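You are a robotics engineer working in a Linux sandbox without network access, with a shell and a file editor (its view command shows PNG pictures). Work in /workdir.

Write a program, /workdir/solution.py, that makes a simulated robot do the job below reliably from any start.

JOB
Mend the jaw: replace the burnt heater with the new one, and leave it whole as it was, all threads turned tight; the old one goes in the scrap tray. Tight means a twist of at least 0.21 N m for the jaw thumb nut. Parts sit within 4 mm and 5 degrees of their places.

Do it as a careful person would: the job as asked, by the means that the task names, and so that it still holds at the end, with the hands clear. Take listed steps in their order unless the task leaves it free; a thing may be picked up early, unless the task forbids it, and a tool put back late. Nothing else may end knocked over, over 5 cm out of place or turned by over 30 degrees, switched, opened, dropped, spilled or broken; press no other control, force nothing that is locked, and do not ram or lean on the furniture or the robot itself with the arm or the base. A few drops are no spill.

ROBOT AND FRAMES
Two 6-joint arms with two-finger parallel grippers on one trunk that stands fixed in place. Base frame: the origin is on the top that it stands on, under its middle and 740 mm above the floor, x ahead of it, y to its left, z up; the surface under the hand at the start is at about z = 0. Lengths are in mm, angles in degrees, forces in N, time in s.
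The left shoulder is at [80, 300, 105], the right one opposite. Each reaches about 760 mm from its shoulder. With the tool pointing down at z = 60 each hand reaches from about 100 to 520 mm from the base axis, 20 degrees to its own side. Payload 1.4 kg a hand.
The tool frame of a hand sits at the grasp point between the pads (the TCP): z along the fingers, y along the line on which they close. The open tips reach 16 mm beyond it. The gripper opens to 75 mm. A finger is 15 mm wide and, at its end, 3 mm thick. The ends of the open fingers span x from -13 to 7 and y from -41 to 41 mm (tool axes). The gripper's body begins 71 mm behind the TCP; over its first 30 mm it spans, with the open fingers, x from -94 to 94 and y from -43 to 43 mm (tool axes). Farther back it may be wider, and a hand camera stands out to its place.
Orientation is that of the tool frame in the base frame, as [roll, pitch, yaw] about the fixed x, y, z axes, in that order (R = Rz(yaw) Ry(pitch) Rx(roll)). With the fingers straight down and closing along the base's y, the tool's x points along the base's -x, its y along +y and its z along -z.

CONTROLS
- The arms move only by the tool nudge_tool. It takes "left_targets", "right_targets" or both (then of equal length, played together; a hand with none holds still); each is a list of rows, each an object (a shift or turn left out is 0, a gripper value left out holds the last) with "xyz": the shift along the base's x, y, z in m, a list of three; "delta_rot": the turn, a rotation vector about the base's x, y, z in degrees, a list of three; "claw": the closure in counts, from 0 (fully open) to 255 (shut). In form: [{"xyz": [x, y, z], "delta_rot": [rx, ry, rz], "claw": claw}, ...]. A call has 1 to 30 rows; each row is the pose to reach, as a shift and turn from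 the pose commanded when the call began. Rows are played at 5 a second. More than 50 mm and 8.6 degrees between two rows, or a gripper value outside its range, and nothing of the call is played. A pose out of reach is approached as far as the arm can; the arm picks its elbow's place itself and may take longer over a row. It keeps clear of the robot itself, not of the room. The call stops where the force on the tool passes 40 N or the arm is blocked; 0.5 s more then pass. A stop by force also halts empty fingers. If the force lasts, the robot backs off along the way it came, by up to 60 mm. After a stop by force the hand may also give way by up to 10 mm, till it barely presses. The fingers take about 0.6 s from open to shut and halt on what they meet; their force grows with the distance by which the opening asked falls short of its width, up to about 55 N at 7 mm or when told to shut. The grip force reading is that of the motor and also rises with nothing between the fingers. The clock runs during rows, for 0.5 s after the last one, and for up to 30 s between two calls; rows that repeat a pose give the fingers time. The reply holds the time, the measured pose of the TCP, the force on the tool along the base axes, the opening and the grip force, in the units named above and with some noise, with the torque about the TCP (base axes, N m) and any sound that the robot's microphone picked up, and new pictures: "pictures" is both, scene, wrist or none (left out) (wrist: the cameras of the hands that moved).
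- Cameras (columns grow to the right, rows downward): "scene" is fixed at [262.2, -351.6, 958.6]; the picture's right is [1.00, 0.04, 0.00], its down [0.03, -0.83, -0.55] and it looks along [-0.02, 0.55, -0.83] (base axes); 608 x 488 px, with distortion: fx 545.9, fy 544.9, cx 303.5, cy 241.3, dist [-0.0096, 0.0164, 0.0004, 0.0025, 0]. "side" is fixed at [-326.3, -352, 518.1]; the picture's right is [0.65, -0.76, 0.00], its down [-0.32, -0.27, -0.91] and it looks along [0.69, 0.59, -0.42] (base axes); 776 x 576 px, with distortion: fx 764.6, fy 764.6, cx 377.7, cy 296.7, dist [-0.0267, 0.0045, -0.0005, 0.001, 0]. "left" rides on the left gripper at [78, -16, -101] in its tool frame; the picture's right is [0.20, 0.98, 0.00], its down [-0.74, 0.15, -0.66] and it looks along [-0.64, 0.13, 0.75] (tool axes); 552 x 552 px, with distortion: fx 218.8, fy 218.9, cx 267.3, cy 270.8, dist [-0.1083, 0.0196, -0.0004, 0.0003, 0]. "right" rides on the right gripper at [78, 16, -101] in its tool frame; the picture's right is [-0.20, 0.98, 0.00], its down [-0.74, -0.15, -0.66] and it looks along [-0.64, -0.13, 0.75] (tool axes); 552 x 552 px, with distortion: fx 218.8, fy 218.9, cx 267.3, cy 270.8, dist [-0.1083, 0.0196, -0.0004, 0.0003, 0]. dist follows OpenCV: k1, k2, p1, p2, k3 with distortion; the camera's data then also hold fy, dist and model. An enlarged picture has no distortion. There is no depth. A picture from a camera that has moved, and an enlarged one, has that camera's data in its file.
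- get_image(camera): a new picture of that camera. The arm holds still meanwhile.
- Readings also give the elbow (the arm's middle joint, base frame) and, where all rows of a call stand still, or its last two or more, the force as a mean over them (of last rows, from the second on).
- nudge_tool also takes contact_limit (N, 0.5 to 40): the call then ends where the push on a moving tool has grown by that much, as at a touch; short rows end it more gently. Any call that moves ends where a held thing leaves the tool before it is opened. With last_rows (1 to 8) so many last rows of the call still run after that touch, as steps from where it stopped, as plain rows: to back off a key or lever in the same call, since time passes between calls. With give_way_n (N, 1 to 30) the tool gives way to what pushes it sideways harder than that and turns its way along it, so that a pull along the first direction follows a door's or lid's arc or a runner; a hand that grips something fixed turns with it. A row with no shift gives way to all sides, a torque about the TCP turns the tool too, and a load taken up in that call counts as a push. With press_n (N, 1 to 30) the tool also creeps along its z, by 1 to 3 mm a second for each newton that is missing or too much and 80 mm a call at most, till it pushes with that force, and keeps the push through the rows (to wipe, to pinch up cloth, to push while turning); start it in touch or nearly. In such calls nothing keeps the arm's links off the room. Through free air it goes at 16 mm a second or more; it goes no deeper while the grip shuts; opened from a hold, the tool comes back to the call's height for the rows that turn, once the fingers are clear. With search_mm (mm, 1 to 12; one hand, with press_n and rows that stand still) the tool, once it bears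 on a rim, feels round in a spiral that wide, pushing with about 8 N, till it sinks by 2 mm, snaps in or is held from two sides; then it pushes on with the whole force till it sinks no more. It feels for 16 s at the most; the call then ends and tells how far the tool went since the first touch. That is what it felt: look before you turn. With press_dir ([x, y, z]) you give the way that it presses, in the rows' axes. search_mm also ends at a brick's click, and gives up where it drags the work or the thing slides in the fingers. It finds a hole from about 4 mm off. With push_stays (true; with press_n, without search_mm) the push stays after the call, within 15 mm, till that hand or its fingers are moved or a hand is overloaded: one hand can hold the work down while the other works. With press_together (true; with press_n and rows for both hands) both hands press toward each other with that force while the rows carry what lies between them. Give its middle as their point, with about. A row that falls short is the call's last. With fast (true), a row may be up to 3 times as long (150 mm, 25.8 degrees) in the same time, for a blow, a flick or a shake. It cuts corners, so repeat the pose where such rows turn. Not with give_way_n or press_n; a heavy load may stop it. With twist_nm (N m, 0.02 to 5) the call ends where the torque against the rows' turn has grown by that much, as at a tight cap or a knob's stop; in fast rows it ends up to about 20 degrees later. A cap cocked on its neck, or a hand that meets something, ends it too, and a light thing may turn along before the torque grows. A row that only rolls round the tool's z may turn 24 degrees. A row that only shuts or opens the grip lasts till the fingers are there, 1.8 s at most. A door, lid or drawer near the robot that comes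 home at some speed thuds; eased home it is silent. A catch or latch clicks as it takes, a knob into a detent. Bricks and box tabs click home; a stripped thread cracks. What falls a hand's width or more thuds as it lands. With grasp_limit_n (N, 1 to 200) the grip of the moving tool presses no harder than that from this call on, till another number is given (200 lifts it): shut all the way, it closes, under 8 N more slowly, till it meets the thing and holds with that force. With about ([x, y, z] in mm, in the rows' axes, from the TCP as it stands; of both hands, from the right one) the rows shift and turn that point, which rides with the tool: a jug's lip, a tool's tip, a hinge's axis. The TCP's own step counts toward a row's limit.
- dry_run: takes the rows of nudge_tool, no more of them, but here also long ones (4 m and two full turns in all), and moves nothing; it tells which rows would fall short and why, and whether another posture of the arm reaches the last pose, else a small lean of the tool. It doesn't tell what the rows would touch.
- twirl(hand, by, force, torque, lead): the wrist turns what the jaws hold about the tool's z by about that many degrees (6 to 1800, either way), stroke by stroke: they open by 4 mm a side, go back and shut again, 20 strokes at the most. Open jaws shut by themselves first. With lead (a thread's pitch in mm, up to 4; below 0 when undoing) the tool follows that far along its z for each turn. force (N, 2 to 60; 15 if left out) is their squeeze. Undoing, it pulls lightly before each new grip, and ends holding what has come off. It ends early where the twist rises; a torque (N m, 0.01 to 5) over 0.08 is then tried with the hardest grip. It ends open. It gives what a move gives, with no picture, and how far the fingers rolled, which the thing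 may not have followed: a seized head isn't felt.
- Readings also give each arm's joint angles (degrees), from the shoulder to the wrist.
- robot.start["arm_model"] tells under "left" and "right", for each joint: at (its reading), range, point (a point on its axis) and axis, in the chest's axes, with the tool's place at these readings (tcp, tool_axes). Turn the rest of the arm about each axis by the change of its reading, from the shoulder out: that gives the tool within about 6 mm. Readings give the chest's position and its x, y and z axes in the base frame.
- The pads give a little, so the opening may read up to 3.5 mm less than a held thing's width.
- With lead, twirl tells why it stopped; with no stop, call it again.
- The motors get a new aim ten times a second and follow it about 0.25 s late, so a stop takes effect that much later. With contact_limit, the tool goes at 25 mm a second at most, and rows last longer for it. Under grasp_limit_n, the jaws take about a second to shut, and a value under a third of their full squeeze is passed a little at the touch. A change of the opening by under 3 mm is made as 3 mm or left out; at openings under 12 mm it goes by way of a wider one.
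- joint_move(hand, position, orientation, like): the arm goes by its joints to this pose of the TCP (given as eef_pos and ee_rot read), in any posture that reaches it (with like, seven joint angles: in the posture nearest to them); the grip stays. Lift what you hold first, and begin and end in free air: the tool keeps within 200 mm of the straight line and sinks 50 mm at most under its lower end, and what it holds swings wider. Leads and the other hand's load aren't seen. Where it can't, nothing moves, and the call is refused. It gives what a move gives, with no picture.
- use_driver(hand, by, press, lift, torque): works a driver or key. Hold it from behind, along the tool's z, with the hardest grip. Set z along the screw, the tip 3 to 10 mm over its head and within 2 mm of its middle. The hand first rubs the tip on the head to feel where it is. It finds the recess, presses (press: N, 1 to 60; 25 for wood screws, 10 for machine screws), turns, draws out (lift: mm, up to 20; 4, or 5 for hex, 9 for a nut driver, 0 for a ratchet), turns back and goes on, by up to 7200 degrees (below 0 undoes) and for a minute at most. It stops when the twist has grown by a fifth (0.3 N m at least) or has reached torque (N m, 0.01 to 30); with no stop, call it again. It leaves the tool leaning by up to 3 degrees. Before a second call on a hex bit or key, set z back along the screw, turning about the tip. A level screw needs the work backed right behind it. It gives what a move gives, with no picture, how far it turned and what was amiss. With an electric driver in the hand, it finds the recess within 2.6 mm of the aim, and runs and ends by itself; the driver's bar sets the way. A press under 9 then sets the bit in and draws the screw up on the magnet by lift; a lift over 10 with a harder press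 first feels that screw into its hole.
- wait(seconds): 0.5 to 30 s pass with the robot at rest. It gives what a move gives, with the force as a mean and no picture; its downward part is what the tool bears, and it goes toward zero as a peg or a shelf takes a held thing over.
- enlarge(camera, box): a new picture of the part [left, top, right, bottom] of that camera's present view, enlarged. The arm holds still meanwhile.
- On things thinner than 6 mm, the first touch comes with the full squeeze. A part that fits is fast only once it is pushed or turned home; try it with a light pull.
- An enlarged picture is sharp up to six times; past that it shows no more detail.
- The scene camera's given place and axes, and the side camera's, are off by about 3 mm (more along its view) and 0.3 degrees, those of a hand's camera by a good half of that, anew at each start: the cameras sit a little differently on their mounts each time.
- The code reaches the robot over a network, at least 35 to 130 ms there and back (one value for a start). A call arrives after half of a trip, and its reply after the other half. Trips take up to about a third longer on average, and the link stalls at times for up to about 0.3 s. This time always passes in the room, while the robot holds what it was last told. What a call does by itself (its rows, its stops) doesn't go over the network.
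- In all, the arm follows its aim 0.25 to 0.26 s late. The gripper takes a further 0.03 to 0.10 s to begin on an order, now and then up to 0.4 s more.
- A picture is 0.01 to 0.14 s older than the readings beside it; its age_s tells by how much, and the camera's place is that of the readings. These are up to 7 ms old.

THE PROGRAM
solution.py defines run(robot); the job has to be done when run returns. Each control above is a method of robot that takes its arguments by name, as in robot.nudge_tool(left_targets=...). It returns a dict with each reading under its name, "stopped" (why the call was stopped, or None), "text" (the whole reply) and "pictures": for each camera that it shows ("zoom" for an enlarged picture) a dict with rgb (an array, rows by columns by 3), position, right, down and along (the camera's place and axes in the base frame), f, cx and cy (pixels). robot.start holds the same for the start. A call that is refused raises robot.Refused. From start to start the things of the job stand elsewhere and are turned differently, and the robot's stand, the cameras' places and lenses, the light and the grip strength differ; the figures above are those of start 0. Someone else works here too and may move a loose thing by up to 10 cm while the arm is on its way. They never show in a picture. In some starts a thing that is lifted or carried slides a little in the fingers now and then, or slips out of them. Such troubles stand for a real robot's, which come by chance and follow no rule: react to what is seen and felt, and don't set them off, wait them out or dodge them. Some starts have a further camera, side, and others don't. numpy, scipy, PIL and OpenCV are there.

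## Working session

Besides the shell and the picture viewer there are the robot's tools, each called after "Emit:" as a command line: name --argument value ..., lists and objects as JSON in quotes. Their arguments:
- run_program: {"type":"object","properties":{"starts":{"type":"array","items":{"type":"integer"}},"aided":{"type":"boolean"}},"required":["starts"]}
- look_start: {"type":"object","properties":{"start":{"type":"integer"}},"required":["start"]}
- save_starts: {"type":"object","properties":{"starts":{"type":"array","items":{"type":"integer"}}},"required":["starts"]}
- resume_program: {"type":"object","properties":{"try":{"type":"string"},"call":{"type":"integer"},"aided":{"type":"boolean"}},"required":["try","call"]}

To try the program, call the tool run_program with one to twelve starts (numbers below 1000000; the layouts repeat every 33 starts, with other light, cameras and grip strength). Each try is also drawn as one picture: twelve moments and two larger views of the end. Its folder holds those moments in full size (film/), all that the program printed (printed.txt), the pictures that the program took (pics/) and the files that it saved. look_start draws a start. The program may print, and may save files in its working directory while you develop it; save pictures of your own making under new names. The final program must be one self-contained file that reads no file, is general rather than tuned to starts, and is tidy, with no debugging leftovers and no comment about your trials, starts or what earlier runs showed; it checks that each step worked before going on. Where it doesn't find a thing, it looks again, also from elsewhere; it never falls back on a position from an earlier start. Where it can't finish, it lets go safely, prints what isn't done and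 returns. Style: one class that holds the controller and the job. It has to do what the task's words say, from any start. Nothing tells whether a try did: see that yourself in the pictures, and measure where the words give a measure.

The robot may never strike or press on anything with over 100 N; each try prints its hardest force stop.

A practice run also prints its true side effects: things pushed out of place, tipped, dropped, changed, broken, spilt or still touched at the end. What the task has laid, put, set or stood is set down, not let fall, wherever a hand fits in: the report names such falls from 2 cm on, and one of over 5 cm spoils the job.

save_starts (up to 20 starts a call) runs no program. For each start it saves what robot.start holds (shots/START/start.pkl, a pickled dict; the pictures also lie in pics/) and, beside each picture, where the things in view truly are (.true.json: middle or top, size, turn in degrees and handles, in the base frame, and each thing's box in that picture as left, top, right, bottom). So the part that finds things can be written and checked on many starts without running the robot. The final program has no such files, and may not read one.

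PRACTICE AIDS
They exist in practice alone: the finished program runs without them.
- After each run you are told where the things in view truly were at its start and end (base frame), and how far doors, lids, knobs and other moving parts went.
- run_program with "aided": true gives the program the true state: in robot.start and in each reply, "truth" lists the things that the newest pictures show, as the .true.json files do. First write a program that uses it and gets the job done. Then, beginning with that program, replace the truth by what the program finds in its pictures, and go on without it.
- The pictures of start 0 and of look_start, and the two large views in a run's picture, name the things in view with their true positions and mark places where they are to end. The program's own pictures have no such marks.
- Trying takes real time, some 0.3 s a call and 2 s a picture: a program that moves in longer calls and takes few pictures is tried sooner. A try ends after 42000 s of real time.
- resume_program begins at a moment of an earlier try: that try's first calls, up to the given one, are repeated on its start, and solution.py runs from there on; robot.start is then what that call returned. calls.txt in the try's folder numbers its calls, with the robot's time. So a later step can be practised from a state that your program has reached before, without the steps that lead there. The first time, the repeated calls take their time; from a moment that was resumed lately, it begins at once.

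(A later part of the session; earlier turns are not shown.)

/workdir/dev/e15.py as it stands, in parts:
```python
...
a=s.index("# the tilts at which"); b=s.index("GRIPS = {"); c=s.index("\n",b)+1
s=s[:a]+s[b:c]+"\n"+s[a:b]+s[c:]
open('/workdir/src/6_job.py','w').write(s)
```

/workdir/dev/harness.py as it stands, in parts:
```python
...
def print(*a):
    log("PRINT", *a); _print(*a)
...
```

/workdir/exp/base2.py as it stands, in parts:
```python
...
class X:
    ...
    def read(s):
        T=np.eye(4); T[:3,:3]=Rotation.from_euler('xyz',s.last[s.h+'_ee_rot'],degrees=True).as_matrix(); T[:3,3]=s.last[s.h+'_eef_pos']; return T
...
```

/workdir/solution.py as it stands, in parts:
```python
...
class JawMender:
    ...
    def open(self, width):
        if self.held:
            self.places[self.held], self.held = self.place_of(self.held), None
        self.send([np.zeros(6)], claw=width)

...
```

View /workdir/runs/049_start114/film.png

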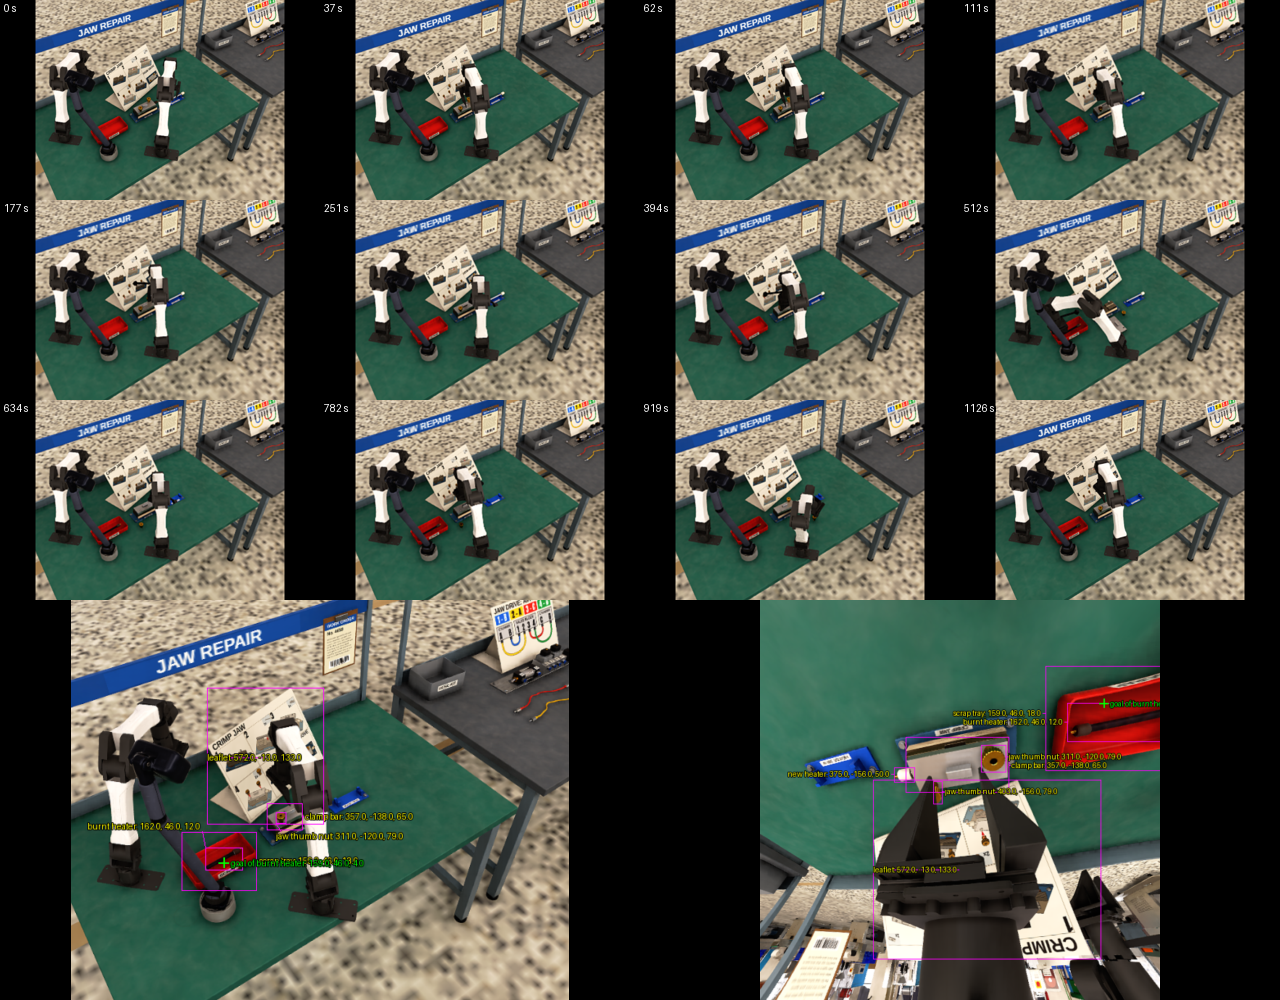

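View /workdir/runs/049_start145/film.png

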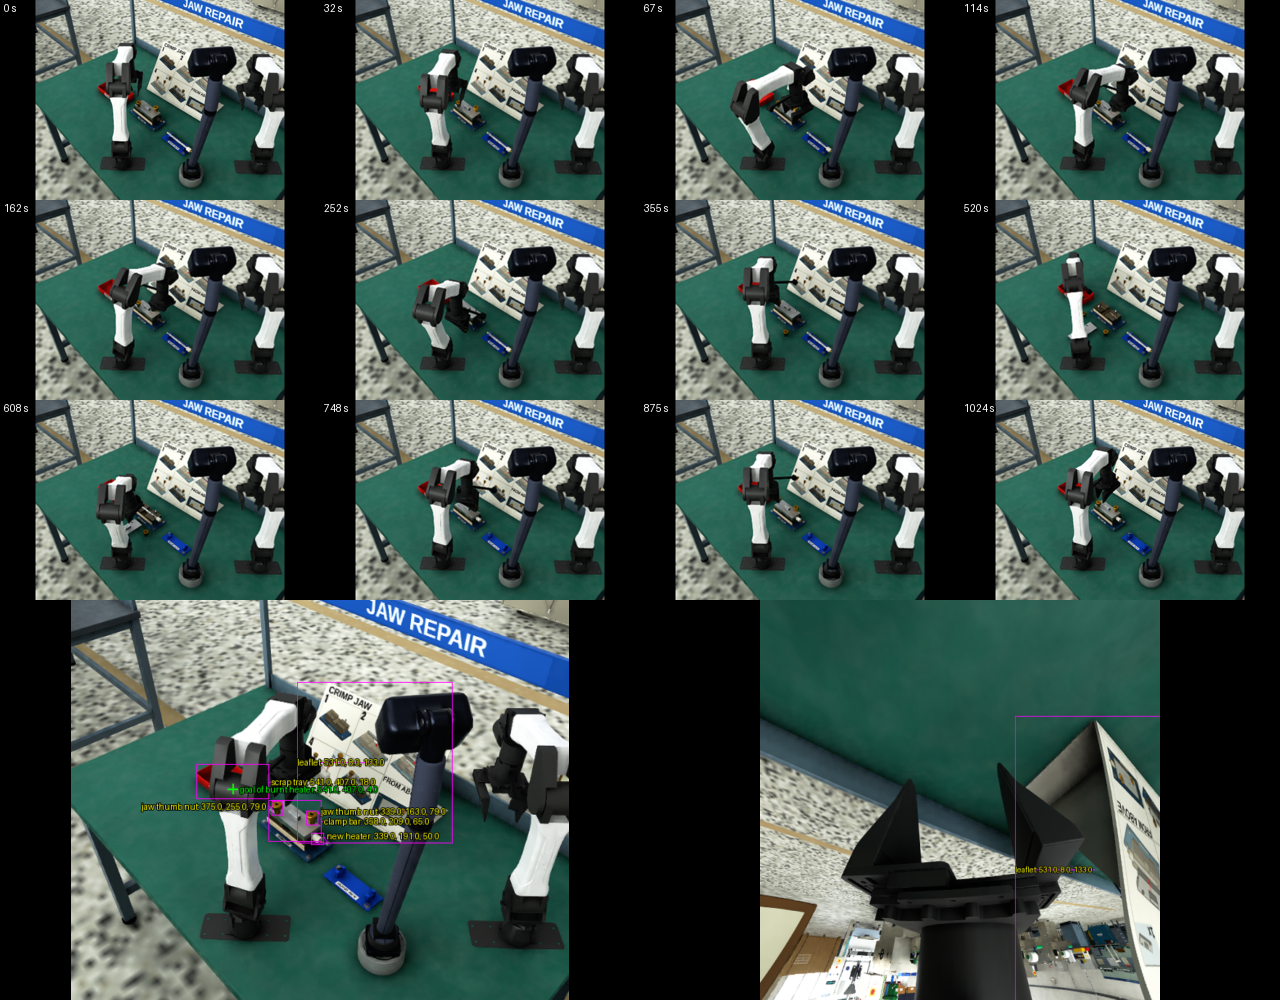

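```bash
cd /workdir && cmp solution.py old/solution_049.py && cmp solution.py runs/049_start145/solution.py && echo "same as tested" && sed -n 1,30p solution.py && grep -n -i "truth\|pickle\|debug\|\.save\|imwrite\|np\.load\|trial [0-9]\|start [0-9]\|TODO" solution.py; grep -c "^class " solution.py; python3 - <<'EOF'
import ast,re
s=open('solution.py').read(); t=ast.parse(s)
names=[n.name for n in ast.walk(t) if isinstance(n,ast.FunctionDef)]+[x.id for n in t.body if isinstance(n,ast.Assign) for x in ast.walk(n.targets[0]) if isinstance(x,ast.Name)]+[(a.asname or a.name) for n in t.body if isinstance(n,(ast.Import,ast.ImportFrom)) for a in n.names]
print('unused:',[n for n in names if len(re.findall(r'\b'+n+r'\b',s))<2])
EOF
```

```text
same as tested
"""Replaces the burnt heater of a crimp jaw, with the arm that stands nearest to it.

Things are found by their colours and then measured by fitting their edges to enlarged pictures. The jaw is
bolted down and serves as the landmark from which the error of the arm's readings is learnt.
Poses are 4 x 4 matrices in the base frame; lengths are in mm and angles in degrees.
"""
import contextlib
import itertools
import math
from collections import namedtuple
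from functools import reduce
from operator import itemgetter
from types import SimpleNamespace

import cv2
import numpy as np
from scipy.ndimage import maximum_filter1d
from scipy.optimize import lsq_linear
from scipy.spatial import ConvexHull
from scipy.spatial.transform import Rotation

# ------------------------------------------------------------------------------------------------ poses

UP = np.array([0.0, 0.0, 1.0])


def pose(xyz=(0, 0, 0), turn=(0, 0, 0)):
    """The pose with this origin, turned by this rotation vector."""
    out = np.eye(4)
    out[:3, :3] = cv2.Rodrigues(np.radians(np.asarray(turn, float)))[0]
1
unused: ['__init__']
```

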